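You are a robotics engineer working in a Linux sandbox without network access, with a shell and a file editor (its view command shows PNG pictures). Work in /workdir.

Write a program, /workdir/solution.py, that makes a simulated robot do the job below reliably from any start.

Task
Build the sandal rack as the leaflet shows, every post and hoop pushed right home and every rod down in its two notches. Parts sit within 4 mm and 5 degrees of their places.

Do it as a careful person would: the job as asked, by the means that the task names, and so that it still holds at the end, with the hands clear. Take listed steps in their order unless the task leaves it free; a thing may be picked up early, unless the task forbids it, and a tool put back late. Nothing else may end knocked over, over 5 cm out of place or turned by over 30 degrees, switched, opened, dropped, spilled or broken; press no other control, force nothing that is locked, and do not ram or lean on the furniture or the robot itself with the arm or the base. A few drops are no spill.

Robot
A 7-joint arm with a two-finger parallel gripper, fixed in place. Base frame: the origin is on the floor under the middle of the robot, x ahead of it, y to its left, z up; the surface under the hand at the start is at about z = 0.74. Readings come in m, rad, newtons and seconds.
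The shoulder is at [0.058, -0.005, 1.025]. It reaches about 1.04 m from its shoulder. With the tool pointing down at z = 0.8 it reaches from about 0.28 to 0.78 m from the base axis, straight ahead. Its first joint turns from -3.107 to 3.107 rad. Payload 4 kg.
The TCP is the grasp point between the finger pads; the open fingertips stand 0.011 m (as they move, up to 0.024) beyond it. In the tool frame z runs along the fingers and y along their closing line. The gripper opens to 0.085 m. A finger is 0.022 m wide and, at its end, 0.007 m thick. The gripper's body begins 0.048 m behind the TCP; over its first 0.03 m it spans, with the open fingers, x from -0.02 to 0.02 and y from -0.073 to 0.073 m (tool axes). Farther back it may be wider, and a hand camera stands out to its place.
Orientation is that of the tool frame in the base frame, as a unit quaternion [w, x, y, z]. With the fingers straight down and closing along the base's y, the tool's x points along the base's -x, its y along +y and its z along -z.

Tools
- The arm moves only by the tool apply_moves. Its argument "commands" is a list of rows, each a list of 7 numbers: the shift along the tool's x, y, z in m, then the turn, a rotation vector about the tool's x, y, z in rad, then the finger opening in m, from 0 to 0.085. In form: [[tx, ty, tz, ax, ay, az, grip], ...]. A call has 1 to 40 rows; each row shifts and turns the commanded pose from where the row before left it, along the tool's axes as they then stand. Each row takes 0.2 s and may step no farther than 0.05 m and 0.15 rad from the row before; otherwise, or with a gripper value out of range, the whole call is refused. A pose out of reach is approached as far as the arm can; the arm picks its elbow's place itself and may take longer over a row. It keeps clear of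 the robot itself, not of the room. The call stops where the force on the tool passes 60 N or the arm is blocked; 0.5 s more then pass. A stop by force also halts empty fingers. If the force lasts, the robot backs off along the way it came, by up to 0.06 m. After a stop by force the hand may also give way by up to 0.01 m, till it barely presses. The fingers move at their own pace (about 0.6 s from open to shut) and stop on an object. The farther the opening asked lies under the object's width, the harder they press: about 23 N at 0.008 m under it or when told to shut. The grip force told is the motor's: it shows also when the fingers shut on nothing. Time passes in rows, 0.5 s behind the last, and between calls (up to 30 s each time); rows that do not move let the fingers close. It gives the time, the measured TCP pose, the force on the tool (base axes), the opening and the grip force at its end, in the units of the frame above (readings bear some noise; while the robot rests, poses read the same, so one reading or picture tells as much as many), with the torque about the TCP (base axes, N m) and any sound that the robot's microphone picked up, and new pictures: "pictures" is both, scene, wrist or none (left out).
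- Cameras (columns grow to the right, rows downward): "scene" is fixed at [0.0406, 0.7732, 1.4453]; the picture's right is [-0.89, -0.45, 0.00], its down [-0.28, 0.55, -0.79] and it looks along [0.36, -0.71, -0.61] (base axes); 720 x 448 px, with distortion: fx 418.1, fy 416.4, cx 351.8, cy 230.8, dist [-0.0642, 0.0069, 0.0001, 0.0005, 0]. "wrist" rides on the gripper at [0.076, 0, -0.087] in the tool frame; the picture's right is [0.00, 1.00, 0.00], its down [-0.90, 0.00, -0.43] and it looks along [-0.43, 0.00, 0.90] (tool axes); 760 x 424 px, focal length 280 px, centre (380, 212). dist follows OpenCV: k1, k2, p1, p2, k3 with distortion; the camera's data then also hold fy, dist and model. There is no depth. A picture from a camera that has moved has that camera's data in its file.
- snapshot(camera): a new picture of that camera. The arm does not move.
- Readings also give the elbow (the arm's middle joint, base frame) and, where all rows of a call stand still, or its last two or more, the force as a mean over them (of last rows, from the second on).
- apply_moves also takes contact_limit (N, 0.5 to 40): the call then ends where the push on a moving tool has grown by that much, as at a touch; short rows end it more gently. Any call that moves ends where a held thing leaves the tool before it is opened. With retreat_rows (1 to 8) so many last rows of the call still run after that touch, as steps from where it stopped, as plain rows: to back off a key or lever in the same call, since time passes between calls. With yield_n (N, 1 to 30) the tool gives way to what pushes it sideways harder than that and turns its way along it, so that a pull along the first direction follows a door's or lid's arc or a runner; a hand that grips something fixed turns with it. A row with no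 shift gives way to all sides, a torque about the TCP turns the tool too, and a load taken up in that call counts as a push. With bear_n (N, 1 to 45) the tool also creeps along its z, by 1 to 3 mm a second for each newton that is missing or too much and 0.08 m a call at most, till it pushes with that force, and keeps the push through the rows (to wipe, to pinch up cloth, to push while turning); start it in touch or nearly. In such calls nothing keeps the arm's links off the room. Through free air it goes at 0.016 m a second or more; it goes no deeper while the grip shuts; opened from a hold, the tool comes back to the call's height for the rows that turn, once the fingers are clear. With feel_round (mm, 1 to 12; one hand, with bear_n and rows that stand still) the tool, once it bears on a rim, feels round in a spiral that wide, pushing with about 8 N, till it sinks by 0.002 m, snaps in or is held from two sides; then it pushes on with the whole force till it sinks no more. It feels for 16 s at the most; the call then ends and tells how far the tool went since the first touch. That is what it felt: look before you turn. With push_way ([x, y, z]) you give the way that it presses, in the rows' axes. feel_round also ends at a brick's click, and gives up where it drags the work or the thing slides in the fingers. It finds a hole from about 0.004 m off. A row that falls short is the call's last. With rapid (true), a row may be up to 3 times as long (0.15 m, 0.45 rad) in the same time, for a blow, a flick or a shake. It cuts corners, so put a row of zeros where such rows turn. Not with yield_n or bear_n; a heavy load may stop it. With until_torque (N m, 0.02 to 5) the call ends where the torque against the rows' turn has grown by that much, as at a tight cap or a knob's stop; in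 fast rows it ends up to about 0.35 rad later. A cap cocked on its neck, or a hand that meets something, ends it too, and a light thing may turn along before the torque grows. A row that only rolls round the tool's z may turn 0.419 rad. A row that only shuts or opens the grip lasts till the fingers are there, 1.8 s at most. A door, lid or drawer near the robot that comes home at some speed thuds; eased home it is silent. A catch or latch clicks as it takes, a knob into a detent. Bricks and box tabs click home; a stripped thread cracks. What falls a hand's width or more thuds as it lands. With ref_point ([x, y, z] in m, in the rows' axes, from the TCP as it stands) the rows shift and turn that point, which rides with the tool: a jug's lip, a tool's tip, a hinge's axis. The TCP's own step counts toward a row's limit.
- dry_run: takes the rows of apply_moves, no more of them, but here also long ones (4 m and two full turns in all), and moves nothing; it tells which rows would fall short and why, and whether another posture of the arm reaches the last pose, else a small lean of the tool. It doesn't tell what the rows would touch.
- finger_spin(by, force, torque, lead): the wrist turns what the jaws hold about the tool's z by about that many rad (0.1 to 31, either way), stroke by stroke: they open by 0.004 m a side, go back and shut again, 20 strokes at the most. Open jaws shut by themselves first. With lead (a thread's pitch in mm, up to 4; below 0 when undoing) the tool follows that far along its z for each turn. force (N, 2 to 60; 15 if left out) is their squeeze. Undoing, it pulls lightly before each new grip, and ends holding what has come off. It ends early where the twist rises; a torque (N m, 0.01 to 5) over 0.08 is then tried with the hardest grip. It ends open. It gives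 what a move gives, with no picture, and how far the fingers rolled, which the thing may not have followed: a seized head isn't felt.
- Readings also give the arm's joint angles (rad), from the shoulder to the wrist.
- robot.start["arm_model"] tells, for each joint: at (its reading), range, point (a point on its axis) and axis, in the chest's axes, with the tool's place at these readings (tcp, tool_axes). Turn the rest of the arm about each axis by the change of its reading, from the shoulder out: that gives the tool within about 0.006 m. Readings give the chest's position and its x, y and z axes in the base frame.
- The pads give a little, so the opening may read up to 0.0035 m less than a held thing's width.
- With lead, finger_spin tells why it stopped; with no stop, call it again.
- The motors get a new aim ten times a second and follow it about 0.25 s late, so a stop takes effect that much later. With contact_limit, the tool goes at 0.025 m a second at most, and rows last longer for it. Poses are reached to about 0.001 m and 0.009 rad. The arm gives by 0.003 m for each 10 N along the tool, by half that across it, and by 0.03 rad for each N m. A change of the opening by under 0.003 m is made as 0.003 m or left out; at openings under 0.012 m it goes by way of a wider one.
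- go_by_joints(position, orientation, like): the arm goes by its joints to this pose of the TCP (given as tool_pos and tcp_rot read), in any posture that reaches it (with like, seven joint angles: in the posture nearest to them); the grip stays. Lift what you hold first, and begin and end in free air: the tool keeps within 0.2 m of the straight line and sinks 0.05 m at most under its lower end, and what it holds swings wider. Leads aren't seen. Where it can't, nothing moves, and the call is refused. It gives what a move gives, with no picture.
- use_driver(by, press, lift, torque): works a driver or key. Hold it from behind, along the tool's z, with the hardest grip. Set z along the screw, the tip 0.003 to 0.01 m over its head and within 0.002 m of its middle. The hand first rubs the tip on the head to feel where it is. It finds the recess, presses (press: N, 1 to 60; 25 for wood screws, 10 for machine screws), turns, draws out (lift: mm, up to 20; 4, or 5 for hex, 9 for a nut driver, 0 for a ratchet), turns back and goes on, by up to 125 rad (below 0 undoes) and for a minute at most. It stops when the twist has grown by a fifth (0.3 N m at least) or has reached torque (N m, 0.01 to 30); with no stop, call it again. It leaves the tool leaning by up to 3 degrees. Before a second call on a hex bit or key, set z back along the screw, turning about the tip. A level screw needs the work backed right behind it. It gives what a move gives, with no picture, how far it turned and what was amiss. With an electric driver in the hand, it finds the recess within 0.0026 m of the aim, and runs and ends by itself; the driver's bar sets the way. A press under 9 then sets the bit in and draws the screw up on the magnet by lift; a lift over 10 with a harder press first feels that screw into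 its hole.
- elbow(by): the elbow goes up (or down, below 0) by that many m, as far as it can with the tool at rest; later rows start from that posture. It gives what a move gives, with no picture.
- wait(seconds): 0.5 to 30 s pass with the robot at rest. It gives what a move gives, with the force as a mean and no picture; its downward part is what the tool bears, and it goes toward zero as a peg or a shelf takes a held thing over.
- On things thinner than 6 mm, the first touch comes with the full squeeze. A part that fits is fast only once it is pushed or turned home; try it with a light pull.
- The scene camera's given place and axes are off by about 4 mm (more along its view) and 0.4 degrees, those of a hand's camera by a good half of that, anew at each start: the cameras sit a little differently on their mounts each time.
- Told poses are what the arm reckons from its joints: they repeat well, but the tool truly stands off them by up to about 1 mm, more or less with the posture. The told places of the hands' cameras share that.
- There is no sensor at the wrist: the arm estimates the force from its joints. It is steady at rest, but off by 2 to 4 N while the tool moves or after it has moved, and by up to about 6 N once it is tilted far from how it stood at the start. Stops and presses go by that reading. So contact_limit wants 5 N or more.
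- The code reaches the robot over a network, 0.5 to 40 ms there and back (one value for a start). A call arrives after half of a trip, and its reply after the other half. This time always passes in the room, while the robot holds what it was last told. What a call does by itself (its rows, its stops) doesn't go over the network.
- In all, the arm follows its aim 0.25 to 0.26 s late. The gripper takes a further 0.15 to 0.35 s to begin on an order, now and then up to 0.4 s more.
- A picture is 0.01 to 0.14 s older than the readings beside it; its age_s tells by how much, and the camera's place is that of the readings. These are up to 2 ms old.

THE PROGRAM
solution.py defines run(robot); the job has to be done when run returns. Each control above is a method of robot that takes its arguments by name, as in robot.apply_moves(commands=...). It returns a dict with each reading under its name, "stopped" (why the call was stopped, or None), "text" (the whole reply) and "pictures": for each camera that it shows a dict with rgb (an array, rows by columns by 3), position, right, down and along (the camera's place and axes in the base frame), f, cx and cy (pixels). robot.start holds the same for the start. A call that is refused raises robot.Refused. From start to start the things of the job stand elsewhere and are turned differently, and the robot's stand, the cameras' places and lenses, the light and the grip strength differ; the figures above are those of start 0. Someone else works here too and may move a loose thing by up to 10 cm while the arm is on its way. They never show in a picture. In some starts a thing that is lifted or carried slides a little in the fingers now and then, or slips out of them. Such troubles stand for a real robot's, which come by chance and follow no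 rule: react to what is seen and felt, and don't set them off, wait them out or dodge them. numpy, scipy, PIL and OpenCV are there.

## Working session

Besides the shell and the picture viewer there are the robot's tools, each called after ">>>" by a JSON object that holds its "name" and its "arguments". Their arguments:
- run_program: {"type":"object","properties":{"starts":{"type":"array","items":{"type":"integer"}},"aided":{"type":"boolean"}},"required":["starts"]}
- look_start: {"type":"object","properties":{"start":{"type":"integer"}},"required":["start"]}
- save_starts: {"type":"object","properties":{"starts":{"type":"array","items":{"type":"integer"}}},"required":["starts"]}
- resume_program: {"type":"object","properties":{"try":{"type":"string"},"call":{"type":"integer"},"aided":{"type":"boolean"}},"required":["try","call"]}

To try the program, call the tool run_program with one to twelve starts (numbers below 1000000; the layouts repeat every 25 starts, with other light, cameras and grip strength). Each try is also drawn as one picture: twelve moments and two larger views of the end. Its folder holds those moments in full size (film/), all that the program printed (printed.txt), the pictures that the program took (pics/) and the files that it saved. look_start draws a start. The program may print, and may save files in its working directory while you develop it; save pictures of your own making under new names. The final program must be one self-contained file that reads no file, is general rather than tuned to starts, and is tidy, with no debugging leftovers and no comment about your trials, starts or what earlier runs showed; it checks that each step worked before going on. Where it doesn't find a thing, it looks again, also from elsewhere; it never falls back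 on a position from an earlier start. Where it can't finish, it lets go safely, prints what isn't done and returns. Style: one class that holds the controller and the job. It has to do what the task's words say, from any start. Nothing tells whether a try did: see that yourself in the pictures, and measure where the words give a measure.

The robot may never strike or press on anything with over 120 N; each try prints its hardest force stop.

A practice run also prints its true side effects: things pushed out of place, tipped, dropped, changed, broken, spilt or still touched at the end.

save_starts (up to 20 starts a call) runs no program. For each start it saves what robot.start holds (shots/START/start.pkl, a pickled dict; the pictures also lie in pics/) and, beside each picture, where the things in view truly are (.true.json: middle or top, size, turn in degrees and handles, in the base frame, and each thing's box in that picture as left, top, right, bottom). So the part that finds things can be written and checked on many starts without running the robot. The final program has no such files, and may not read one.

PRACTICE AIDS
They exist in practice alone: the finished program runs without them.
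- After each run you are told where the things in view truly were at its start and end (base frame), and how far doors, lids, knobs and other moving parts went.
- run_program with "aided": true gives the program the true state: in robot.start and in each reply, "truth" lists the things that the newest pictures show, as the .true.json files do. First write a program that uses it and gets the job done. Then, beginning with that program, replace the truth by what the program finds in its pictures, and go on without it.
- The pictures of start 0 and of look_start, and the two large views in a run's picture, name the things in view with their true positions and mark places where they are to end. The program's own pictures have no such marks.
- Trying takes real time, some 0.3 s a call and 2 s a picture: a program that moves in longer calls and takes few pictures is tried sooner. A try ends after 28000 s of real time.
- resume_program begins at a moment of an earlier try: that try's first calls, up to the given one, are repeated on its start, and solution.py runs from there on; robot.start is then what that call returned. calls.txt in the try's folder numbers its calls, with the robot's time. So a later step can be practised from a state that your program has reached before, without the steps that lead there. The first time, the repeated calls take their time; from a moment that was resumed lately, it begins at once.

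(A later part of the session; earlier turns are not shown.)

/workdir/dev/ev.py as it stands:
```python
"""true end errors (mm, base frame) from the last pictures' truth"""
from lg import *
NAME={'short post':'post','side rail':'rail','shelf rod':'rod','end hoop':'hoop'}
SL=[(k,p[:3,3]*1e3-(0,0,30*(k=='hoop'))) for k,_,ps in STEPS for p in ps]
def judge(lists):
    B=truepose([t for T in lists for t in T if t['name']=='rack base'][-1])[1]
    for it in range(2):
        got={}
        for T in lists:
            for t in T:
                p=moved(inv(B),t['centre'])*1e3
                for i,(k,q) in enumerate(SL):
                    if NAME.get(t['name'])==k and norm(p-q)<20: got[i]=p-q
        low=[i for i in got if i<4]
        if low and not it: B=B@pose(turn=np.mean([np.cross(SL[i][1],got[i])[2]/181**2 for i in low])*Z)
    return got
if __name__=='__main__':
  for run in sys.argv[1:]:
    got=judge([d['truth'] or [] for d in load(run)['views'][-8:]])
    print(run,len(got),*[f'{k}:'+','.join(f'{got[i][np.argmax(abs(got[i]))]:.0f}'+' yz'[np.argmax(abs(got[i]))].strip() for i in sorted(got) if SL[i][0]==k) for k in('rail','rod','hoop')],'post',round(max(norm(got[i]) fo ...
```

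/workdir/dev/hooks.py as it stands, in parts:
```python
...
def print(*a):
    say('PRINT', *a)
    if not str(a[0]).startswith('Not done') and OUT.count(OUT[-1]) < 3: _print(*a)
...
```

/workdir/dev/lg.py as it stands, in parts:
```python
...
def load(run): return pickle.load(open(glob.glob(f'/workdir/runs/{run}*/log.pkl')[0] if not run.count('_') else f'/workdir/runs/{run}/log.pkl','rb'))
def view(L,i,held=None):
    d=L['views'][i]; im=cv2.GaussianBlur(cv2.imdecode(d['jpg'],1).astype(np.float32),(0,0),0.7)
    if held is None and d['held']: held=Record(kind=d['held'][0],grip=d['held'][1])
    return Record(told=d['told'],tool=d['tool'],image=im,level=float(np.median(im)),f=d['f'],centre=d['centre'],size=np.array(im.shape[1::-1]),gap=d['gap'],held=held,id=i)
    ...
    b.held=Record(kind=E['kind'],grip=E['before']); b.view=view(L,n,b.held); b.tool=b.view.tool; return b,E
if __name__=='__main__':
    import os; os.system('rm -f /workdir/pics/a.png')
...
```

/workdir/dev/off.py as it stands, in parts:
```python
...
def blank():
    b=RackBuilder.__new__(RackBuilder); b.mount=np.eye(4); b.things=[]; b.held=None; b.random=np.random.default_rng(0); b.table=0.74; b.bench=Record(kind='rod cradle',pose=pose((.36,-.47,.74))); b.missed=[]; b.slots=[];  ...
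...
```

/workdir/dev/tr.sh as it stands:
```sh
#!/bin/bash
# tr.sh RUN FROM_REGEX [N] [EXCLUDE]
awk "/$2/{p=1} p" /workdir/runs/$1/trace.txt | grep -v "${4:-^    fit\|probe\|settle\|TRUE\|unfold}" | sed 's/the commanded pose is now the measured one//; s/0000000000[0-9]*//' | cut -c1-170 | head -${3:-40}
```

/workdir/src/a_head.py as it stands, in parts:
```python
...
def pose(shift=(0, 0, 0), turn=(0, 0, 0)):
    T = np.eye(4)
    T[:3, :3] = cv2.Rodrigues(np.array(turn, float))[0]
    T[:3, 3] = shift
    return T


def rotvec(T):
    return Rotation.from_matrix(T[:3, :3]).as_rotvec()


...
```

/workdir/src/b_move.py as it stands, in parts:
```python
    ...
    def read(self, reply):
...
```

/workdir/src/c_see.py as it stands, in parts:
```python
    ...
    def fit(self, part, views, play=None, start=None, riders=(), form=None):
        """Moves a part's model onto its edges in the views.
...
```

View /workdir/pics/a.png

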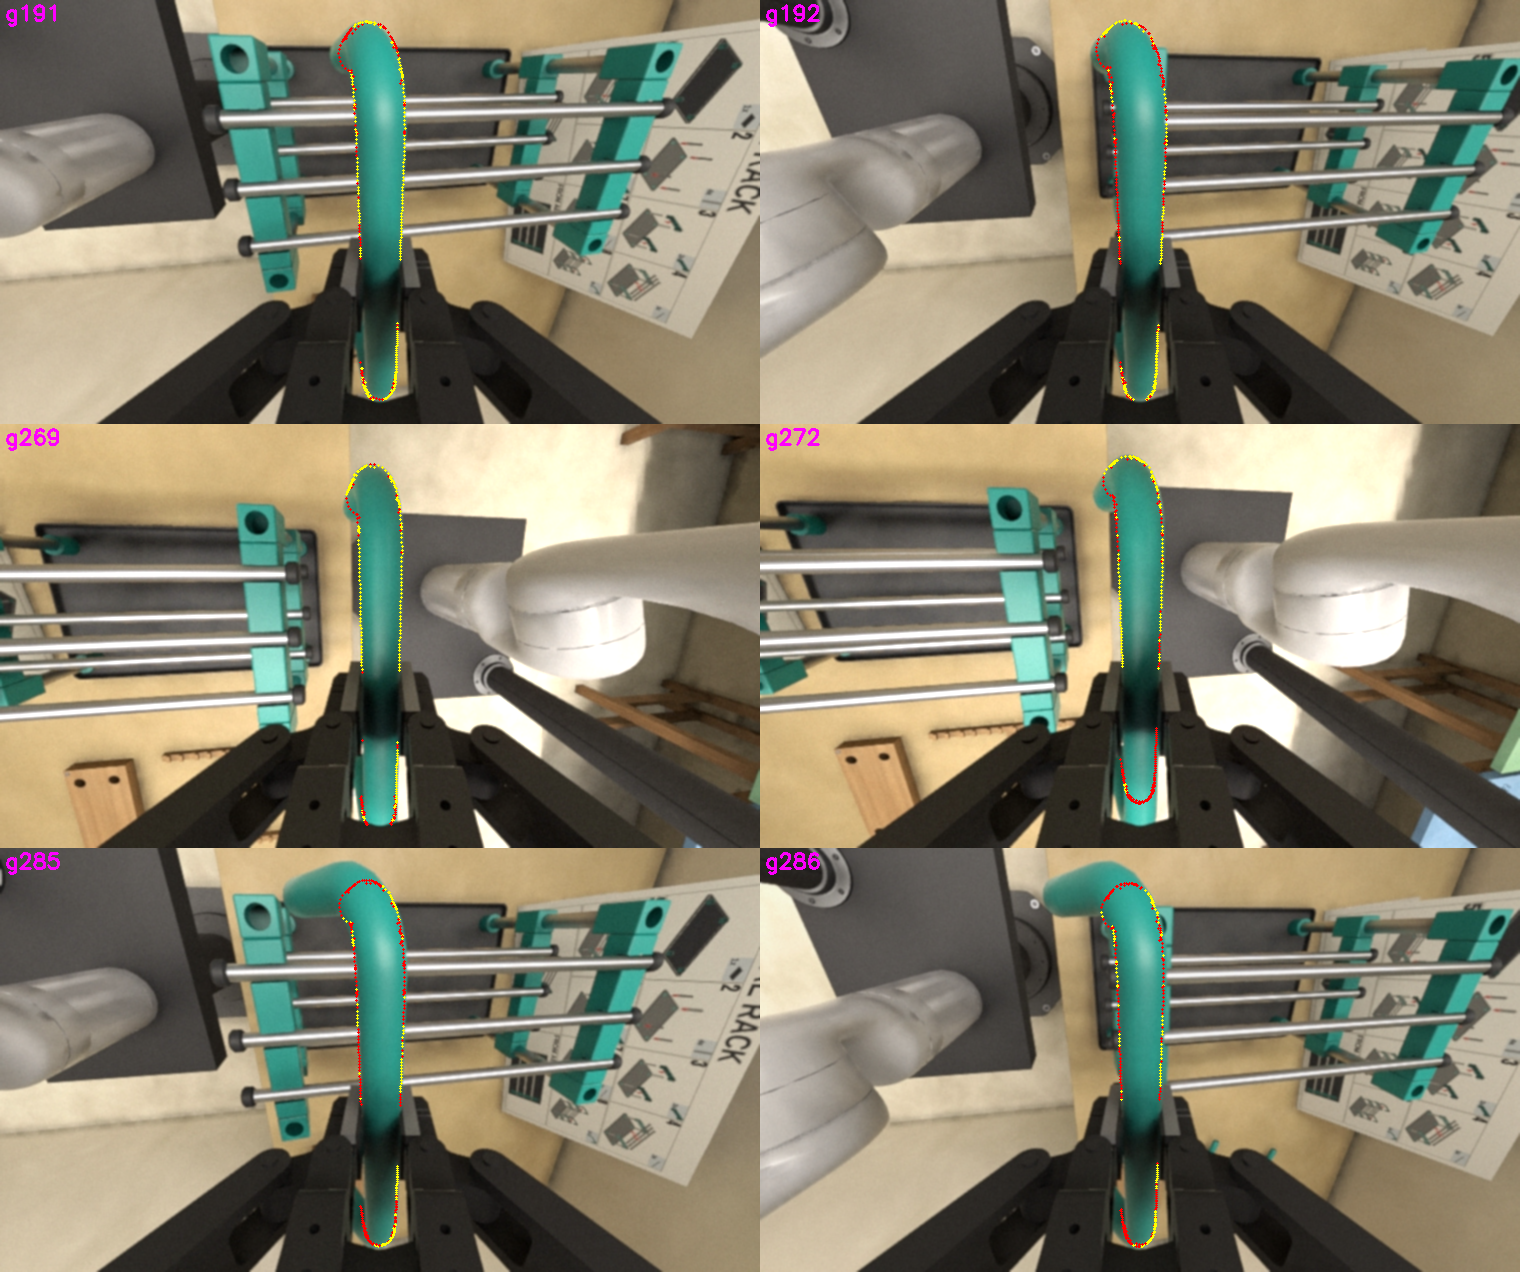

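```bash
cd /workdir/dev; python3 lg.py 024_start107 g187 g188 g189 v190 g191 g268 g269 g270 v271 g272 c=5; python3 - <<'EOF'
import cv2,numpy as np
im=cv2.imread('/workdir/pics/a.png'); print(im.shape)
w=760
cv2.imwrite('/workdir/pics/a.png',cv2.resize(np.hstack([im[:,k*w+280:k*w+480] for k in range(5)]),None,fx=1.5,fy=1.5))
EOF
grep -h "grip v" ../runs/02[234]*/trace.txt | wc -l; ./tr.sh 024_start104 "SLOT 19" 30
```

```text
(848, 3800, 3)
160
SLOT 19 hoop call 479 view 244 t 1630.6
    plan [684.3 401.3 815.5] g 0.7  0.016 cost 1.6 tilt 15 [ 0.1  1.  -1.1]
    grip v 248 [-1.6, -0.2, 4.0, 7.0, 47.1, 1.7] feet [[0.9, -0.7, 8.4], [2.3, -0.6, 0.5]]
  sway [ 0.1 -0.   3.8]
  peck [-0. -0. -0.] [13.3 14.9] False
  rim [0.8, 1.0, -5.2, -0.0, 0.0, 0.0]
    grip v 250 [0.1, -1.0, 1.6, 15.1, -13.6, 2.5] feet [[-0.6, -2.0, 0.1], [-1.0, -2.0, 2.4]]
    grip v 251 [1.4, 0.0, 1.4, 5.7, -27.5, 1.0] feet [[-0.0, -0.4, -1.3], [-0.9, -0.4, 3.3]]
  sway [0.1 0.  2.2]
    grip v 254 [-1.0, 0.0, -6.1, 0.0, -45.7, 0.0] feet [[-3.2, -0.0, -10.6], [-4.9, -0.0, -3.0]]
  peck [0. 0. 0.] [20.2 13.3] False
    grip v 255 [-0.9, 0.0, -3.4, -10.3, 13.4, -2.5] feet [[-0.3, 0.7, -1.9], [0.2, 0.7, -4.2]]
    grip v 256 [0.1, 0.0, -0.1, -1.5, -0.5, -0.4] feet [[0.0, 0.1, -0.1], [0.0, 0.1, 0.0]]
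  sway [ 0.1 -0.   2.1]
  peck [-2. -0. -0.] [19.5 19. ] False
    grip v 258 [-0.3, 0.0, 0.2, -4.1, -12.8, -1.0] feet [[-1.0, 0.3, -1.0], [-1.5, 0.3, 1.1]]
    grip v 259 [1.2, 0.0, 1.2, 4.6, -24.1, 1.2] feet [[0.2, -0.3, -1.3], [-0.9, -0.3, 2.7]]
  sway [0.2 0.  1.8]
    grip v 261 [-3.0, 0.0, 4.1, -0.9, 35.5, -0.2] feet [[-1.4, 0.1, 7.6], [0.1, 0.1, 1.7]]
  peck [2. 0. 0.] [-10.4  -3.4] True
  inspect [3.4 0.4]
PRINT The rack is built.
PRINT filled 20 calls 545 views 272 real 1816 cpu 349 po0.4/-0.2 po0.1/-0.1 po0.4/0.7 po0.2/-0.0 ra0.0/-0.2 ra0.3/-0.3 ro1.5/0.2 ro0.8/-0.4 ro1.1/-1.1 po0.2/0.2 po0.4/-0.
```

View /workdir/pics/a.png

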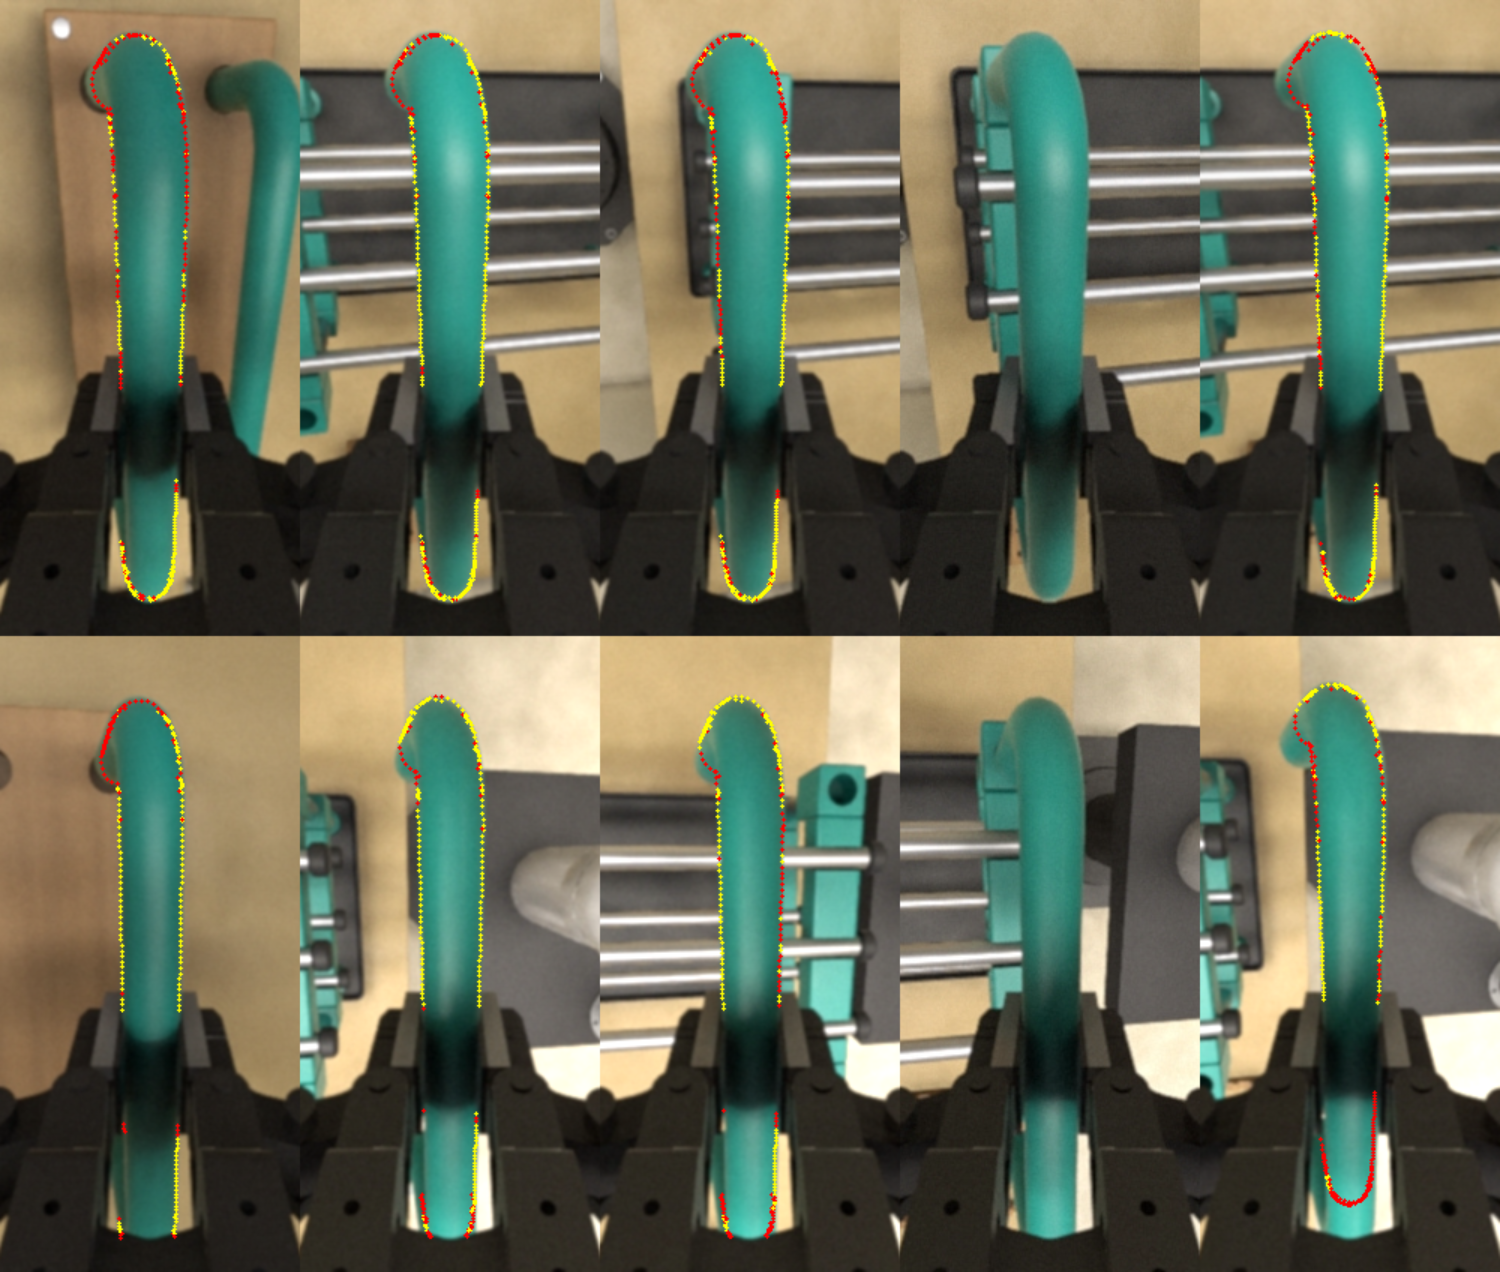

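```bash
cd /workdir/dev; cat > t42.py <<'EOF'
import glob,re
for p in sorted(glob.glob('/workdir/runs/0[12]*/trace.txt')):
    if p.split('/')[-2]<'018': continue
    for blk in open(p).read().split('\nSLOT ')[1:]:
        kind=blk.split()[1]
        if kind not in('rail','hoop'): continue
        pre=blk.split('  peck')[0]; g=re.findall(r'grip v (\d+) (\[.*?\]) feet',pre); pk=re.findall(r'peck \[.*?\] (\[.*?\]) (\w+)',blk); pl=re.findall(r' g (\S+) .*tilt (\d+)',blk)
        if pk and (g or pk[0][1]=='False'): print(p.split('/')[-2],kind,pl[-1:],g,pk[0],len(pk),re.findall(r'sway (\[.*?\])',pre))
EOF
python3 t42.py | cut -c1-230; python3 - <<'EOF'
import glob,re,collections
c=collections.Counter()
for p in sorted(glob.glob('/workdir/runs/02[234]*/trace.txt')):
    for blk in open(p).read().split('\nSLOT ')[1:]:
        kind=blk.split()[1]; pk=re.findall(r'peck \[.*?\] (\[.*?\]) (\w+)',blk); pl=re.findall(r' g (\S+) .*tilt (\d+)',blk)
        if pk: c[kind,pl[-1][0] if kind=='hoop' else '',pk[0][1]]+=1
print(sorted(c.items()))
EOF
```

```text
018_start12 rail [('0.8', '48')] [('169', '[1.0, 0.1, 1.8, 1.2, 13.6, 1.1]'), ('172', '[-3.0, 0.2, -2.5, -4.8, -28.7, 1.3]')] ('[4.3 0.3]', 'True') 1 []
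018_start6 hoop [('0.5', '10')] [('221', '[1.5, 0.1, 1.4, 2.2, -39.4, 3.1]')] ('[ 1.4 -5.6]', 'True') 1 []
018_start7 rail [('0', '0')] [('121', '[-3.3, -0.0, 0.3, 3.0, -9.5, -2.0]')] ('[-0.6 -1.4]', 'True') 1 []
019_start0 rail [('0', '0')] [('302', '[-0.6, -0.0, 3.6, 1.2, -11.2, -1.5]')] ('[-1.7 -1.2]', 'True') 1 []
019_start0 hoop [('0.5', '11')] [('369', '[1.4, 0.0, 1.2, 3.9, -23.7, -0.5]')] ('[-1.4 -1.1]', 'True') 1 []
019_start1 rail [('0.2', '12')] [] ('[19.2 19.1]', 'False') 3 []
019_start1 hoop [('0', '1')] [('205', '[0.5, -0.1, 3.2, 1.4, -53.6, -0.4]')] ('[ 1.  -7.9]', 'True') 1 []
019_start1 hoop [('0', '1')] [('227', '[-0.7, 0.0, 1.6, 0.1, -23.2, 0.7]')] ('[-0.2 -3.3]', 'True') 1 []
019_start11 rail [('0', '0')] [('45', '[-0.3, -0.0, 5.0, -1.5, -7.3, -1.6]')] ('[16.5 18.5]', 'False') 2 []
019_start11 rail [('0.2', '12')] [('183', '[-5.2, -0.0, 22.2, 4.3, -13.0, -10.3]'), ('184', '[-1.4, 0.3, 1.5, -10.4, -42.8, 4.4]')] ('[19.4 19.7]', 'False') 2 []
019_start11 hoop [('0', '1')] [('234', '[-0.6, -0.1, -3.9, 5.6, 51.0, 0.2]')] ('[-4.  -1.7]', 'True') 1 []
019_start15 hoop [('0.5', '10')] [('175', '[2.2, -0.1, 1.7, 5.1, -33.1, 1.8]'), ('177', '[-0.1, -0.1, -0.3, 3.1, -32.8, -1.8]')] ('[ 1.1 -4.1]', 'True') 1 []
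019_start19 rail [('0.2', '12')] [('55', '[-1.0, -0.2, 5.3, 1.5, 0.2, -1.1]')] ('[-0.4  0.5]', 'True') 1 []
019_start19 rail [('0.4', '24')] [('133', '[0.1, -0.3, 0.4, 1.9, 33.3, 0.6]')] ('[13.8 20.1]', 'False') 2 []
019_start19 hoop [('0', '0')] [('194', '[-0.2, -0.3, 1.5, 2.9, -39.3, -2.8]')] ('[ 0.6 -4.2]', 'True') 1 []
019_start7 hoop [('0.5', '10')] [('176', '[0.8, 0.2, 0.6, 12.3, 28.5, 4.0]')] ('[10.5 16.9]', 'False') 40 []
019_start7 hoop [('4.1', '36')] [] ('[20.1 19.5]', 'False') 2 []
022_start13 rail [('0.2', '12')] [('55', '[0.1, -0.2, 3.7, -2.6, 36.6, 0.0]')] ('[-5.6 -1.9]', 'True') 1 []
022_start13 hoop [('3.7', '15')] [('229', '[0.0, 0.2, 2.4, 1.4, -42.2, -0.2]'), ('232', '[0.0, 0.0, 7.5, 14.1, 70.6, -2.9]')] ('[ 4.7 16.4]', 'False') 14 []
022_start20 hoop [('0', '1')] [('280', '[-0.2, 0.0, 3.9, 8.3, 13.9, -0.1]'), ('282', '[1.2, 0.3, 1.2, 3.1, -31.8, -0.1]'), ('284', '[-2.0, 0.0, 0.4, 6.8, -38.5, 0.3]')] ('[ 0.6 -6.7]', 'True') 1 []
022_start22 hoop [('0', '0')] [('190', '[-0.5, -0.1, 2.3, 3.1, -24.2, 0.0]')] ('[-0.3 -4.4]', 'True') 1 []
022_start22 hoop [('0.2', '12')] [('234', '[2.2, 0.0, 6.8, -0.2, -38.7, 0.5]')] ('[-2.7 -9. ]', 'False') 4 []
022_start24 rail [('12.8', '43')] [] ('[18.6 18. ]', 'False') 5 []
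022_start24 hoop [('0.7', '16')] [('318', '[0.4, -0.1, 3.6, 3.1, 1.7, 1.6]')] ('[-3.6 -3.7]', 'True') 1 []
022_start24 hoop [('0', '1')] [('334', '[0.4, -0.0, 4.9, 1.1, 35.0, -0.0]')] ('[15.2 16.3]', 'False') 4 []
022_start24 hoop [('0.2', '11')] [('369', '[-0.6, 0.2, 2.8, 2.1, 19.6, 1.7]')] ('[18.1 18.6]', 'False') 11 []
022_start5 hoop [('0', '0')] [] ('[18.  17.9]', 'False') 14 []
022_start5 hoop [('0', '0')] [('328', '[-0.8, -0.1, 4.6, -1.2, -1.8, 0.0]')] ('[-4.1 -4.4]', 'True') 1 []
022_start5 hoop [('0.2', '12')] [('370', '[1.7, -0.0, 3.5, 1.3, -31.9, 0.9]')] ('[ 0.5 -5.4]', 'True') 1 []
023_start12 rail [('0.8', '48')] [('198', '[-2.3, 0.0, 0.1, 0.0, -13.1, -0.0]')] ('[0.9 1.8]', 'True') 1 []
023_start12 hoop [('0.5', '11')] [('253', '[0.0, 0.0, 2.1, 14.2, 18.4, -0.1]')] ('[15.7 14.4]', 'False') 3 ['[-0.7  0.2  5. ]']
023_start12 hoop [('0', '1')] [('331', '[0.0, 0.4, 2.3, -0.3, -19.4, -0.0]')] ('[ 0.9 -3.6]', 'True') 1 ['[ 0.  -0.2 -0.2]']
023_start18 rail [('0.4', '24')] [('99', '[2.0, -0.5, 6.2, -1.5, -15.6, -0.0]')] ('[-0.3 -1. ]', 'True') 1 []
023_start18 rail [('0.2', '12')] [('224', '[1.0, 0.0, 6.1, -0.0, -7.3, 0.0]')] ('[-0.7 -2. ]', 'True') 1 []
023_start23 rail [('0', '0')] [('61', '[-0.9, 0.0, 1.4, -0.0, -17.2, -0.0]')] ('[ 0.3 -2.4]', 'True') 1 []
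023_start23 rail [('0.2', '10')] [('87', '[-1.3, 0.2, 2.2, 4.4, -18.5, 0.0]')] ('[-0.4 -1.5]', 'True') 1 []
023_start7 hoop [('0.7', '16')] [('198', '[0.7, -0.1, 2.8, 0.8, -9.7, 1.3]')] ('[-2.4 -4.5]', 'True') 1 ['[ 1.2 -0.   3.3]']
023_start8 rail [('0', '0')] [('55', '[-0.3, -0.3, 6.3, -2.8, -4.3, -0.0]')] ('[-0.2 -0.5]', 'True') 1 []
023_start8 rail [('0', '0')] [('248', '[-1.0, 0.0, 1.5, 0.0, -15.5, -0.0]')] ('[-0.5 -2. ]', 'True') 1 []
023_start8 rail [('12.8', '45')] [('272', '[-2.2, 0.0, 2.3, -0.0, -22.6, 0.0]')] ('[0.8 0.8]', 'True') 1 []
023_start8 hoop [('0', '0')] [('317', '[-0.0, 0.1, 2.3, -0.3, -26.8, -0.0]')] ('[ 0.1 -4.2]', 'True') 1 ['[ 1.8  0.  -1.7]']
024_start100 hoop [('0.5', '10')] [('181', '[0.3, -0.0, -6.0, 3.3, 6.5, 0.0]'), ('184', '[0.4, 0.0, 1.6, 0.9, -46.4, 0.0]')] ('[ 0.4 -5.5]', 'True') 1 ['[ 0.4  0.1 -0.4]']
024_start101 rail [('0.2', '12')] [('140', '[-1.3, -0.0, 1.3, -2.5, -17.4, -0.0]')] ('[-1.1 -2.3]', 'True') 1 []
024_start101 hoop [('0', '1')] [('202', '[1.6, 0.1, 3.4, 3.7, -56.9, 0.2]')] ('[ 0.9 -8.2]', 'True') 1 ['[  3.    0.3 -10.1]']
024_start101 hoop [('0.2', '12')] [('212', '[2.2, 0.1, 6.1, 1.7, -38.6, -0.6]')] ('[-2.6 -8.6]', 'True') 1 ['[-3.   0.3 -0.2]']
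024_start102 rail [('0.2', '12')] [('129', '[-1.2, -0.2, 4.0, -1.4, -2.4, -0.0]')] ('[-0.5  0.2]', 'True') 1 []
024_start102 hoop [('0.5', '10')] [('171', '[0.7, -0.1, -4.1, -18.7, -4.0, -0.0]')] ('[-3.8 -3.2]', 'True') 1 ['[-0.4  0.1  3.5]']
024_start102 hoop [('0.7', '16')] [('180', '[-1.0, -0.2, 5.5, 5.5, 34.3, 1.1]')] ('[14.9 15.8]', 'False') 2 ['[-0.1  0.   2.3]']
024_start103 hoop [('0.5', '10')] [('158', '[2.2, -0.1, 2.3, 0.3, -27.9, 0.0]')] ('[ 0.5 -4.5]', 'True') 1 ['[-0.5  0.   4.8]']
024_start103 hoop [('0.7', '16')] [('165', '[1.5, -0.2, 3.5, 5.3, -28.1, 1.5]')] ('[-2.8 -2.9]', 'True') 1 ['[ 0.  -0.1  2.5]']
024_start104 hoop [('0.5', '9')] [('239', '[1.2, -0.1, 1.2, 12.9, -23.9, 0.1]')] ('[-1.4 -2.1]', 'True') 1 ['[-1.1  0.1  1.4]']
024_start104 hoop [('0.7', '15')] [('248', '[-1.6, -0.2, 4.0, 7.0, 47.1, 1.7]')] ('[13.3 14.9]', 'False') 4 ['[ 0.1 -0.   3.8]']
024_start105 rail [('0', '0')] [] ('[19.1 18.9]', 'False') 2 []
024_start105 hoop [('0', '1')] [('196', '[-0.2, 0.0, 2.0, 5.5, -16.8, 0.1]')] ('[-0.2 -3.7]', 'True') 1 ['[-0.5 -0.  -1.2]']
024_start106 hoop [('0.5', '10')] [('164', '[0.6, -0.3, 1.3, -4.1, -37.5, -0.1]')] ('[ 0.9 -4.8]', 'True') 1 ['[ 0.7  0.2 -1.3]']
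024_start106 hoop [('0.5', '10')] [('174', '[0.3, -0.2, 1.5, -5.9, -38.4, -0.1]')] ('[ 1.7 -4.9]', 'True') 1 ['[-4.3  0.1 -0.4]']
024_start107 rail [('0', '0')] [('128', '[-1.4, 0.0, 1.6, 0.0, -11.8, 0.0]')] ('[-0.4 -1.9]', 'True') 1 []
024_start107 hoop [('0.5', '10')] [] ('[14.  15.3]', 'False') 14 ['[ 2.4 -0.2  2.4]']
024_start107 hoop [('0.7', '16')] [('269', '[-2.5, -0.1, 2.9, 4.1, 95.0, -1.0]')] ('[15.4 15.9]', 'False') 8 ['[ 0.4  0.1 -3.3]']
024_start107 hoop [('0', '1')] [('345', '[-1.3, -0.1, 1.3, 7.1, -19.3, 0.1]')] ('[-0.3 -3.1]', 'True') 1 ['[10.9  0.1  2.2]']
024_start107 hoop [('0', '5')] [] ('[19.  19.3]', 'False') 2 ['[ 6.8 -0.2  0.4]']
024_start108 hoop [('0', '1')] [('177', '[-2.4, 0.2, 1.8, 0.8, -14.6, 0.0]')] ('[-0.3 -2.3]', 'True') 1 ['[-0.5  0.2  4.3]']
024_start109 rail [('0.2', '12')] [('62', '[-1.4, -0.2, 4.4, -4.1, -10.0, -0.0]')] ('[-0.9 -1.1]', 'True') 1 []
024_start109 hoop [('0', '0')] [('216', '[0.5, -0.3, -6.3, -19.0, 3.4, 0.0]'), ('220', '[0.0, 0.0, 1.7, 2.4, -28.8, 0.0]')] ('[-0.4 -3.4]', 'True') 1 ['[-0.3  0.1  1.3]']
024_start109 hoop [('0', '0')] [('226', '[1.4, -0.2, -2.7, 17.9, -18.1, 0.1]'), ('230', '[-0.6, 0.0, 1.3, 1.4, -31.4, 0.0]')] ('[ 0.2 -4.4]', 'True') 1 ['[ 0.   0.2 -1.8]']
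024_start110 hoop [('0.7', '16')] [('179', '[-1.2, -0.1, 6.3, -3.8, 54.2, -0.7]')] ('[-6.7 -5.6]', 'False') 3 ['[ 0.1  0.1 -1.7]']
024_start111 hoop [('0', '0')] [('177', '[-0.8, 0.0, 1.5, 1.1, -31.6, 0.0]')] ('[ 0.3 -4.1]', 'True') 1 ['[ 0.3  0.2 -1.7]']
[(('hoop', '0', 'False'), 3), (('hoop', '0', 'True'), 15), (('hoop', '0.2', 'False'), 2), (('hoop', '0.2', 'True'), 3), (('hoop', '0.5', 'False'), 2), (('hoop', '0.5', 'True'), 12), (('hoop', '0.7', 'False'), 4), (('hoop', '0.7', 'True'), 3), (('hoop', '3.7', 'False'), 1), (('post', '', 'False'), 10), (('post', '', 'True'), 210), (('rail', '', 'False'), 2), (('rail', '', 'True'), 96), (('rod', '', 'False'), 7), (('rod', '', 'True'), 200)]
```

```bash
cd /workdir/dev; cat > t43.py <<'EOF'
"""collect hoop in-hand sequences"""
from lg import *
out=[]
for p in sorted(glob.glob('/workdir/runs/02[234]*/log.pkl')):
    run=p.split('/')[-2]; L=load(run); seq=[]
    for e in L['events']:
        if e['what']=='grip' and e['kind']=='hoop':
            if seq and any(not L['views'][i]['held'] for i in range(seq[-1][0]['view'],e['view'])): out.append((run,seq)); seq=[]
            seq.append((e,L['views'][e['view']]))
    if seq: out.append((run,seq))
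out=[(r,s) for r,s in out if len(s)>2]
pickle.dump(out,open('/tmp/hoops.pkl','wb')); print(len(out))
EOF
python3 t43.py; cat > t44.py <<'EOF'
from lg import *
from multiprocessing import Pool
cv2.setNumThreads(1)
S=pickle.load(open('/tmp/hoops.pkl','rb'))
def st(e,v,grip):
    b=blank(); b.mount=e['mount']; b.things=[Record(kind=k,pose=T) for k,T in e['things']]
    b.held=Record(kind='hoop',grip=grip); b.view=view(dict(views=[v]),0,b.held); b.tool=b.view.tool; return b
def one(k):
    run,seq=S[k]; g0=seq[0][0]['before']; o=f"{run[1:].replace('start',''):7s} v{seq[0][0]['view']} p{np.degrees(np.arcsin(g0[2,0]*np.sign(g0[0,0]))):3.0f} r{np.degrees(np.arcsin(g0[1,2])):3.0f}"
    for sw in (0,0.02):
        o+=' ||'
        for e,v in seq[:4]:
            b=st(e,v,g0)
            M=[b.fit(b.held,[b.view],(0,.0005,.003,.05,sw,0),pose(-s*b.tool[2,:3]*(1,0,1))@g0) for s in (0,.006)]
            m=max(M,key=lambda m:m.evidence); r=rotvec(m.pose@inv(g0))*1e3
            o+=f" {(m.pose-g0)[2,3]*1e3:4.1f} {r[0]:3.0f}"+(f" {r[1]:3.0f}" if sw else f" {m.share*100:2.0f}")+'|'
    return o
if __name__=='__main__':
    for r in Pool(2).map(one,range(len(S)),1): print(r)
EOF
OMP_NUM_THREADS=1 python3 t44.py
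```

```text
45
22_13   v204 p -0 r 10 || -1.0  22 85| -1.1  23 90| -1.0  -0 68| -1.0  -2 63| || -1.2  25  -1| -1.0  23  -0| -0.9   0  -2|  0.5  -4 -19|
22_13   v228 p-12 r-10 || -1.0 -10 69|  7.4  33 67|  7.5  23 68|  7.8  32 69| || -0.8 -11  -0|  2.1   8 -30|  6.7  22 -14|  5.6  37 -22|
22_20   v218 p -0 r 10 ||  0.7  46 75|  0.2  41 78|  0.4  -4 63|  0.2  -4 69| || -0.4  15  16| -0.4  24  11| -0.5  10  12|  0.4  -8  -2|
22_20   v280 p  0 r -0 ||  3.9  18 91|  4.2  22 89|  4.4 -16 80|  4.4 -12 70| ||  3.9  17   7|  3.9  16   7|  4.0   3   4|  4.7 -16  -5|
22_22   v186 p  0 r  0 ||  0.6  -8 90| -0.2   5 88|  0.6   5 79|  1.4 -88 74| ||  0.7  -6   3| -0.3   6  -2|  0.5  -1   1|  2.6 -15 -23|
22_22   v231 p 12 r -0 ||  0.3   3 86|  2.1  -5 86|  1.3  -6 85|  3.3 -72 59| ||  0.3   4  17|  3.3  -9  25|  2.5  -8  24|  3.7 -29  25|
22_24   v315 p 12 r 10 || -0.3   4 84|  0.3   6 81|  1.8 -22 67|  0.6  -6 71| || -0.2   5  16|  0.5   4  19|  0.3  -1  21|  0.6  -5  -1|
22_24   v332 p -0 r -0 || -0.8 -23 71| -0.8 -20 71| -0.8 -31 57|  0.7 -51 68| ||  1.9 -34  25|  1.1 -22  21| -1.3 -26  10| -1.6 -30  33|
22_24   v368 p 12 r -0 ||  1.1  11 90|  1.7   8 80|  2.3  10 79|  2.9   7 85| ||  1.2  11   1|  2.6   4  24|  3.3   6   4|  3.7   5   5|
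22_5    v260 p  0 r  0 || -0.6  10 89|  0.1  -1 91|  0.0  -5 80|  0.2  62 78| || -0.5  10   0|  0.1  -0   3|  0.0  -3   2| -0.0  64 -16|
22_5    v323 p -0 r -0 ||  0.1 -28 85|  1.4 -35 82|  1.2 -37 86|  1.2  83 75| || -0.2 -18  13|  0.3 -16  15|  0.2 -11  14| -0.9  81  26|
22_5    v367 p 12 r  0 ||  0.0   6 85|  0.4   4 85|  0.2   3 83|  1.9  -7 72| ||  0.8   5  25|  1.0   4  25|  0.7   4   5|  1.8  -6   2|
23_12   v253 p  0 r 10 ||  2.7  69 66|  2.7  64 79|  2.6  72 78|  1.7  94 85| ||  2.3  58  14|  1.9  59  12|  2.0  58  12|  1.3  75   8|
23_12   v326 p -0 r -0 ||  1.2  20 90|  1.2  19 87|  1.2  22 86|  0.8 -86 74| ||  0.9  17   6|  0.8  10   6|  0.9  19   6| -0.7 -86  18|
23_7    v184 p -0 r 10 ||  0.1   4 87|  0.5   6 86|  0.4   7 79|  0.8  13 66| ||  0.1   3   1|  0.4   5  -2|  0.3   8  -2|  1.2   6  -9|
23_7    v194 p 12 r 10 || -0.4   6 83|  0.1   3 86|  0.4   2 81|  0.7  -5 70| || -0.0   3  21|  0.5  -1  23|  0.4   0   4|  0.7  -6   0|
23_8    v312 p  0 r  0 ||  1.2 -28 81|  1.1  41 80|  1.3  25 79|  0.6  94 75| || -0.4   7  22| -0.8   0  25|  1.7   1  34| -1.7  93  26|
23_8    v322 p  0 r -0 ||  0.4 -20 83|  0.6  25 78|  0.3  16 80| -0.1 102 72| || -0.7   0  15|  1.5  -2  30| -0.9  -5  16| -1.6  92  20|
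24_100  v170 p  0 r 10 || -0.7  -2 87| -0.3   3 88| -0.5   2 76| -1.2 -17 63| || -0.7  -2   1| -0.3   2   0| -0.4   7  -3|  0.8 -31 -25|
24_100  v179 p  0 r  9 || -0.5   5 85| -0.3   9 88| -5.6  21 76| -2.8  18 65| || -0.5   8  -2| -0.3  10  -1| -6.2  11  10| -4.8  -9 -27|
24_101  v197 p  0 r -0 ||  0.3  13 82|  0.3  37 83|  0.5  29 82|  0.0 -76 70| || -0.3  11  17| -0.9  16  16| -0.7  24  14| -1.1 -76  13|
24_101  v207 p 12 r -0 ||  0.3  -6 86|  0.9   2 80|  1.4   4 83|  4.4  -6 69| ||  1.1  -5  28|  2.3   1  11|  2.5   3  33| -1.0  37  44|
24_102  v169 p  0 r 10 ||  0.1  24 88| -3.1  -2 86| -5.8  -4 73| -3.5  -9 61| ||  0.2  27  -1| -2.9   1  -3| -4.8 -13  10| -3.5 -10   1|
24_102  v178 p 12 r 10 ||  1.0   5 75|  2.2  11 78|  2.2  14 67|  2.0 -20 64| ||  1.8   3  23|  2.7  12   4|  4.3  10  27|  1.9  17  26|
24_103  v154 p  0 r 10 ||  0.1  18 85|  0.4  18 85|  1.7  23 78|  0.9  11 63| ||  0.2  15   4|  0.5  14   5|  1.7  26  -2|  1.5  -9  -8|
24_103  v163 p 12 r 10 ||  0.8  -5 80|  1.7   3 83|  2.6   8 77|  3.6   1 74| ||  1.3  -1  18|  1.5   9  -4|  2.9   7  20|  3.5   5 -21|
24_104  v237 p -0 r 10 || -0.2  29 82| -0.1  27 85|  0.2  25 79|  2.0  38 60| || -0.4  22   5| -0.1  22   4|  0.0  22   2| -0.5  14 -21|
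24_104  v246 p 12 r 10 || -0.7  10 79|  0.4  17 73|  1.6  15 71|  0.8 -33 66| ||  0.0   6  18|  1.9  12  24|  1.7  11   6|  0.7  15  33|
24_105  v190 p  0 r -0 ||  0.4   1 85|  0.6  -8 85|  0.7  26 85|  1.1 100 72| || -0.2  10  13| -0.4   5  13| -0.3  14  12|  2.2  29 -17|
24_105  v205 p -0 r 10 ||  0.2  21 87| -0.0  29 88|  0.1  27 87|  0.2  17 67| || -0.1  17   6| -0.3  25   6| -0.1  22   4|  1.2  -1 -15|
24_106  v160 p  0 r 10 || -0.6   8 85| -0.3  10 82|  0.5  13 74|  1.8  19 67| || -0.5  13  -4| -0.3  20  -7| -0.1  19  -8|  0.2 -10 -19|
24_106  v169 p -0 r 10 || -0.4  -8 86| -0.1  -6 82| -0.7  -4 74|  4.2  -3 62| || -0.3  -5  -4| -0.3   0  -7| -0.5   3  -6|  1.0 -20 -28|
24_107  v187 p -0 r 10 || -0.1  34 85|  0.2  36 84|  0.3  35 75| -0.4  78 87| || -0.5  23   8| -0.2  27   6| -0.4  20   9| -0.6  71   4|
24_107  v268 p 12 r 10 || -0.4  27 65| -2.0  26 71|  1.3  33 61|  0.2 -48 57| ||  1.6  15  25|  2.6  14  45|  2.1  18  23|  0.3 -46   2|
24_107  v339 p  0 r -0 ||  2.1 -14 87|  1.2  -6 85|  1.1  -7 87| -0.3 -12 63| ||  0.6  -9  -9|  0.8  -7 -10|  0.9 -11  -9|  1.5  33 -28|
24_107  v363 p  0 r  0 ||  1.2 -35 79|  0.9 -70 89|  0.3 -64 89|  0.5 -72 91| ||  0.8 -27  -2|  0.4 -57   8|  0.1 -58   7|  0.4 -67   5|
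24_107  v385 p -0 r  0 ||  0.8  -7 91|  0.5  -6 77|  0.5  -8 92| -0.3 -101 68| ||  0.9  -6  -1|  0.2 -10   3|  0.3  -9   3| -1.9 -91  23|
24_108  v172 p  0 r  0 ||  0.0   2 90|  0.1  -5 83|  0.2 -10 85| -0.3  94 78| || -0.3  -2   6| -0.4  -9   7| -0.3 -12   6| -0.9  94   4|
24_108  v186 p 12 r  0 || -0.0   5 88|  1.4  -8 88|  0.5  -7 87|  1.3   6 76| ||  0.5   5  24|  2.1 -10   7|  2.1 -12  29|  3.3   0  20|
24_109  v215 p -0 r  0 ||  0.2   0 87| -6.4 -23 83| -5.7 -19 82| -5.5  61 73| ||  0.1   0   1| -6.5 -23  12| -6.5 -15  11| -4.1  75 -21|
24_109  v225 p -0 r -0 || -0.3  -1 90| -3.3  39 85| -3.4  28 85| -4.9 107 81| || -0.4  -2   4| -4.0  18  10| -4.1  19   8| -4.8 106  -0|
24_110  v167 p  0 r 10 || -1.2   4 85| -0.7   4 79|  0.8   9 76| -0.5  -6 57| || -0.8  -2   7| -0.6   0   5|  0.2   1   5|  0.5 -22 -16|
24_110  v177 p 12 r 10 || -0.4  -3 82| -0.0   6 75| -0.6   7 59|  4.1 -44 64| ||  0.6  -5  10|  2.3  -3  34|  3.1  -2  33|  5.5 -10  55|
24_111  v162 p  0 r  0 || -0.4  -2 91| -0.5  -8 87| -0.2  -0 87| -0.8  94 74| || -0.6  -5   4| -0.4  -7   4|  0.2  -8   5| -1.8  96  13|
24_111  v172 p -0 r -0 || -0.8 -13 86|  2.1 -13 85| -0.6 -11 83| -1.2  84 75| || -0.2 -16  -9| -0.1 -10 -13| -0.2 -13 -12|  2.3  84   7|
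```

```bash
cd /workdir/dev; cat > t45.py <<'EOF'
"""true errors of rods and top rails at the end of runs, all views' truth"""
from ev import *
for p in sorted(glob.glob('/workdir/runs/02[2-9]*/log.pkl')):
    run=p.split('/')[-2]
    if 'rack is built' not in open(p[:-7]+'trace.txt').read(): continue
    V=load(run)['views']
    got=judge([d['truth'] or [] for d in V[-45:]])
    print(run,len(got),*[f'{k}:'+','.join(f'{got[i][0]:.1f}' if i in got else '?' for i in range(20) if SL[i][0]==k) for k in('rail','rod','hoop')])
EOF
python3 t45.py; ./tr.sh 024_start106 "SLOT 15" 60 "unfold"
```

```text
022_start20 15 rail:-0.0,-0.0,-0.0,-0.0 rod:0.1,-0.0,?,?,?,0.9 hoop:?,?
022_start22 15 rail:0.2,-0.2,0.2,0.8 rod:?,?,?,1.0,0.9,-1.0 hoop:?,?
022_start24 15 rail:1.0,-1.0,1.0,-3.0 rod:0.4,1.0,?,1.4,?,? hoop:?,?
022_start5 15 rail:-0.1,-0.9,-0.1,0.1 rod:-1.4,-1.0,0.4,?,?,? hoop:?,?
023_start12 15 rail:-0.2,0.2,-0.2,-0.8 rod:1.2,-1.0,-0.3,?,?,? hoop:?,?
023_start7 15 rail:-0.0,0.0,-0.0,1.0 rod:1.4,-1.0,0.5,?,?,? hoop:?,?
023_start8 15 rail:0.8,0.2,1.8,0.2 rod:?,?,0.2,?,3.0,2.2 hoop:?,?
024_start100 15 rail:-0.1,1.2,-0.0,1.2 rod:0.8,0.0,0.2,?,?,? hoop:?,?
024_start101 15 rail:0.7,-0.9,2.7,-0.9 rod:0.1,1.0,0.9,?,?,? hoop:?,?
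024_start102 17 rail:-0.0,0.3,-0.0,0.3 rod:0.4,-0.0,?,-0.9,0.3,-0.4 hoop:?,?
024_start103 15 rail:-0.0,0.1,-0.0,0.1 rod:?,-0.9,-0.1,?,?,0.8 hoop:?,?
024_start104 16 rail:-0.4,1.4,-0.4,2.4 rod:0.6,0.0,-0.6,0.6,?,? hoop:?,?
024_start105 15 rail:0.6,0.3,0.6,0.1 rod:0.5,1.0,1.5,?,?,? hoop:?,?
024_start106 15 rail:1.0,-1.0,1.9,-2.9 rod:0.9,1.2,?,-4.2,?,? hoop:?,?
024_start107 15 rail:1.0,-1.0,3.0,-3.0 rod:1.4,1.0,0.6,?,?,? hoop:?,?
024_start108 16 rail:-0.2,1.2,-0.1,1.2 rod:1.8,0.0,0.2,?,0.0,? hoop:?,?
024_start109 15 rail:-0.0,-0.0,-0.0,-0.0 rod:1.3,-0.0,?,?,?,-0.3 hoop:?,?
024_start110 15 rail:0.2,-0.2,0.2,-0.2 rod:-0.4,1.0,?,?,?,-0.4 hoop:?,?
024_start111 15 rail:-1.2,0.3,-1.2,-0.7 rod:?,?,?,-1.2,-1.0,-1.7 hoop:?,?
SLOT 15 rod call 281 view 137 t 865.4
    plan [496.4 341.6 757.4] g 0.5  0.012 cost 1.5 tilt 12 [ 0.1  1.1 -1. ]
    probe 284 10 left [ 0.1  0.3 -0.1] z 839.7 F [-0.4, -1.6, 2.0]  gap 0.032
    fit 166 rod [137] [0.2, -0.2, 0.2, 0.2, 0.0, -0.7] 0.87 105
    fit 167 rod [8, 137, 137] [0.1, -0.1, 0.1, 0.2, 0.0, -0.1] 0.9 586
    probe 285 8 left [ 0.3  0.9 -0.8] z 770.6 F [0.3, -1.7, 0.4]  gap 0.032
    fit 168 rod [138] [0.2, 0.0, 0.0, -1.7, -0.0, -0.3] 0.89 106
    probe 287 30 left [ 0.2 -0.1 -0.1] z 810.9 F [0.1, -0.8, -0.5]  gap 0.0116
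    fit 169 rod [139] [0.0, 0.1, -0.0, 0.0, -0.0, -0.0] 0.81 80
    probe 289 10 left [ 0.2  0.5 -0.2] z 1078.3 F [0.8, -1.5, 1.3]  gap 0.0116
    fit 170 base [140] [-0.0, 0.2, 0.0, 0.0, 0.0, -1.5] 0.68 325
    probe 291 6 left [-0.5 -0.2 -0.4] z 1045.1 F [-0.4, -0.9, 2.3]  gap 0.0116
    fit 171 base [140, 141] [0.1, -0.1, 0.0, 0.0, 0.0, 1.0] 0.63 400
    probe 292 6 left [ 0.5 -0.8  0.3] z 1036.8 F [-0.5, 0.0, 1.0]  gap 0.0116
    settle 2 [[0.2, 0.2, 1.0], [0.2, 0.2, -0.6]]
    probe 294 5 left [-0.4  0.2 -0.4] z 1025.3 F [-0.2, -0.9, 2.3]  gap 0.0116
    probe 296 6 left [-0.2 -0.2  6.2] z 1020.7 F [1.5, -1.8, 0.7] stop gap 0.0116
  peck [0. 0. 0.] [-1.6 -1.9] True
    probe 298 20 left [-0.   0.7  0.2] z 1080.9 F [0.0, -1.6, 0.2]  gap 0.0323
    fit 172 base [142, 143] [-0.8, 0.0, 0.0, 0.0, 0.0, 3.0] 0.73 896
    fit 173 rod [142, 143] [0.7, 1.5, 2.0, 5.7, -1.1, -1.3] 0.73 148
    fit 174 rod [142, 143] [0.7, 1.5, -3.3, 6.6, -1.3, -1.3] 0.73 146
    fit 175 rod [142, 143] [-0.4, -4.3, -8.9, 1.7, -0.3, -1.0] 0.75 163
  inspect [4.3 2.4]
    TRUE rack base [0.504, -0.082, 0.755] -101.0 0 [0.74, 0.771]
SLOT 16 rod call 299 view 144 t 916.1
    plan [453.5 341.5 757.4] g 0  0.012 cost 0.4 tilt 0 [ 0.   0.7 -0.9]
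    probe 301 10 left [0.8 0.3 0.2] z 838.8 F [0.3, 0.0, 1.4]  gap 0.0323
    fit 176 rod [144] [-0.9, -0.1, -0.3, 1.9, -0.0, 8.6] 0.54 14
    fit 177 rod [144] [-0.0, -0.3, 0.2, -1.4, -0.0, -0.9] 0.57 21
    fit 178 rod [144] [-1.2, -0.0, -0.3, 1.5, -0.0, 10.6] 0.52 8
    fit 179 rod [8, 144, 144] [0.1, -0.2, -0.1, 1.3, 0.0, 0.2] 0.82 457
    probe 302 8 left [-0.3 -1.  -0.7] z 767.8 F [0.9, -1.9, 1.6]  gap 0.0323
    fit 180 rod [145] [0.3, -0.0, 0.8, -0.6, 0.0, -1.0] 0.7 56
    fit 181 rod [145] [-0.6, 0.0, -0.0, 0.3, 0.0, -2.8] 0.22 -76
    fit 182 rod [145] [0.3, -0.0, 0.8, -0.6, 0.0, -1.0] 0.73 66
    probe 304 30 left [ 0.4  0.6 -0.5] z 807.4 F [1.2, 0.0, -1.1]  gap 0.0116
    fit 183 rod [146] [0.0, -0.0, -0.0, 0.1, 0.0, 0.0] 0.82 84
    probe 306 10 left [ 1.   1.2 -0.3] z 1074.7 F [0.2, -0.5, 0.6]  gap 0.0116
    fit 184 base [147] [0.5, -0.5, 0.0, 0.0, 0.0, -1.9] 0.61 250
    probe 308 6 left [0.4 0.1 0.1] z 1042.1 F [1.1, -0.2, 0.6]  gap 0.0116
    fit 185 base [147, 148] [0.1, -0.0, 0.0, 0.0, 0.0, 0.4] 0.59 309
    probe 309 6 left [-0.5 -1.5 -0.1] z 1032.9 F [0.3, 0.0, 1.7]  gap 0.0116
    settle 2 [[0.0, 0.5, -0.5], [0.3, 0.4, -0.3]]
    probe 311 5 left [ 0.2 -0.2  0.6] z 1022.2 F [-0.7, -1.3, 0.7]  gap 0.0116
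    probe 313 6 left [-0.1  0.3  6.9] z 1017.9 F [1.0, -2.1, 1.1] stop gap 0.0116
  peck [0. 0. 0.] [-1.3 -0.8] True
    probe 315 20 left [ 0.4 -0.6 -0.1] z 1076.4 F [1.1, -1.0, 0.5]  gap 0.0323
    fit 186 base [149, 150] [-0.1, 0.5, 0.0, 0.0, 0.0, 1.1] 0.53 276
    fit 187 rod [149, 150] [-0.0, 1.5, 0.8, 4.4, -0.9, -0.5] 0.79 184
    fit 188 rod [149, 150] [-0.0, 1.5, -4.7, 4.6, -0.9, -0.5] 0.79 185
    fit 189 rod [149, 150] [0.0, 1.6, -10.1, 4.7, -0.9, -0.4] 0.8 185
  inspect [1.5 1.6]
    TRUE rack base [0.504, -0.082, 0.755] -101.0 0 [0.74, 0.771]
SLOT 17 rod call 316 view 151 t 967.1
    plan [268.6 262.5 749.8] g 1.2  0.012 cost 3.7 tilt 12 [-0.2  0.6 -0.4]
    probe 318 10 left [-0.2  1.4  0.2] z 839.4 F [1.2, -0.3, 1.3]  gap 0.0323
    fit 190 rod [151] [0.1, 0.4, 0.6, 4.7, 0.1, -1.5] 0.76 78
    fit 191 rod [8, 151, 151] [0.1, -1.3, 1.0, 7.1, 0.1, -0.6] 0.77 328
    probe 319 8 left [-0.8 -0.8 -0.4] z 769.8 F [1.1, 0.3, 2.2]  gap 0.0323
```

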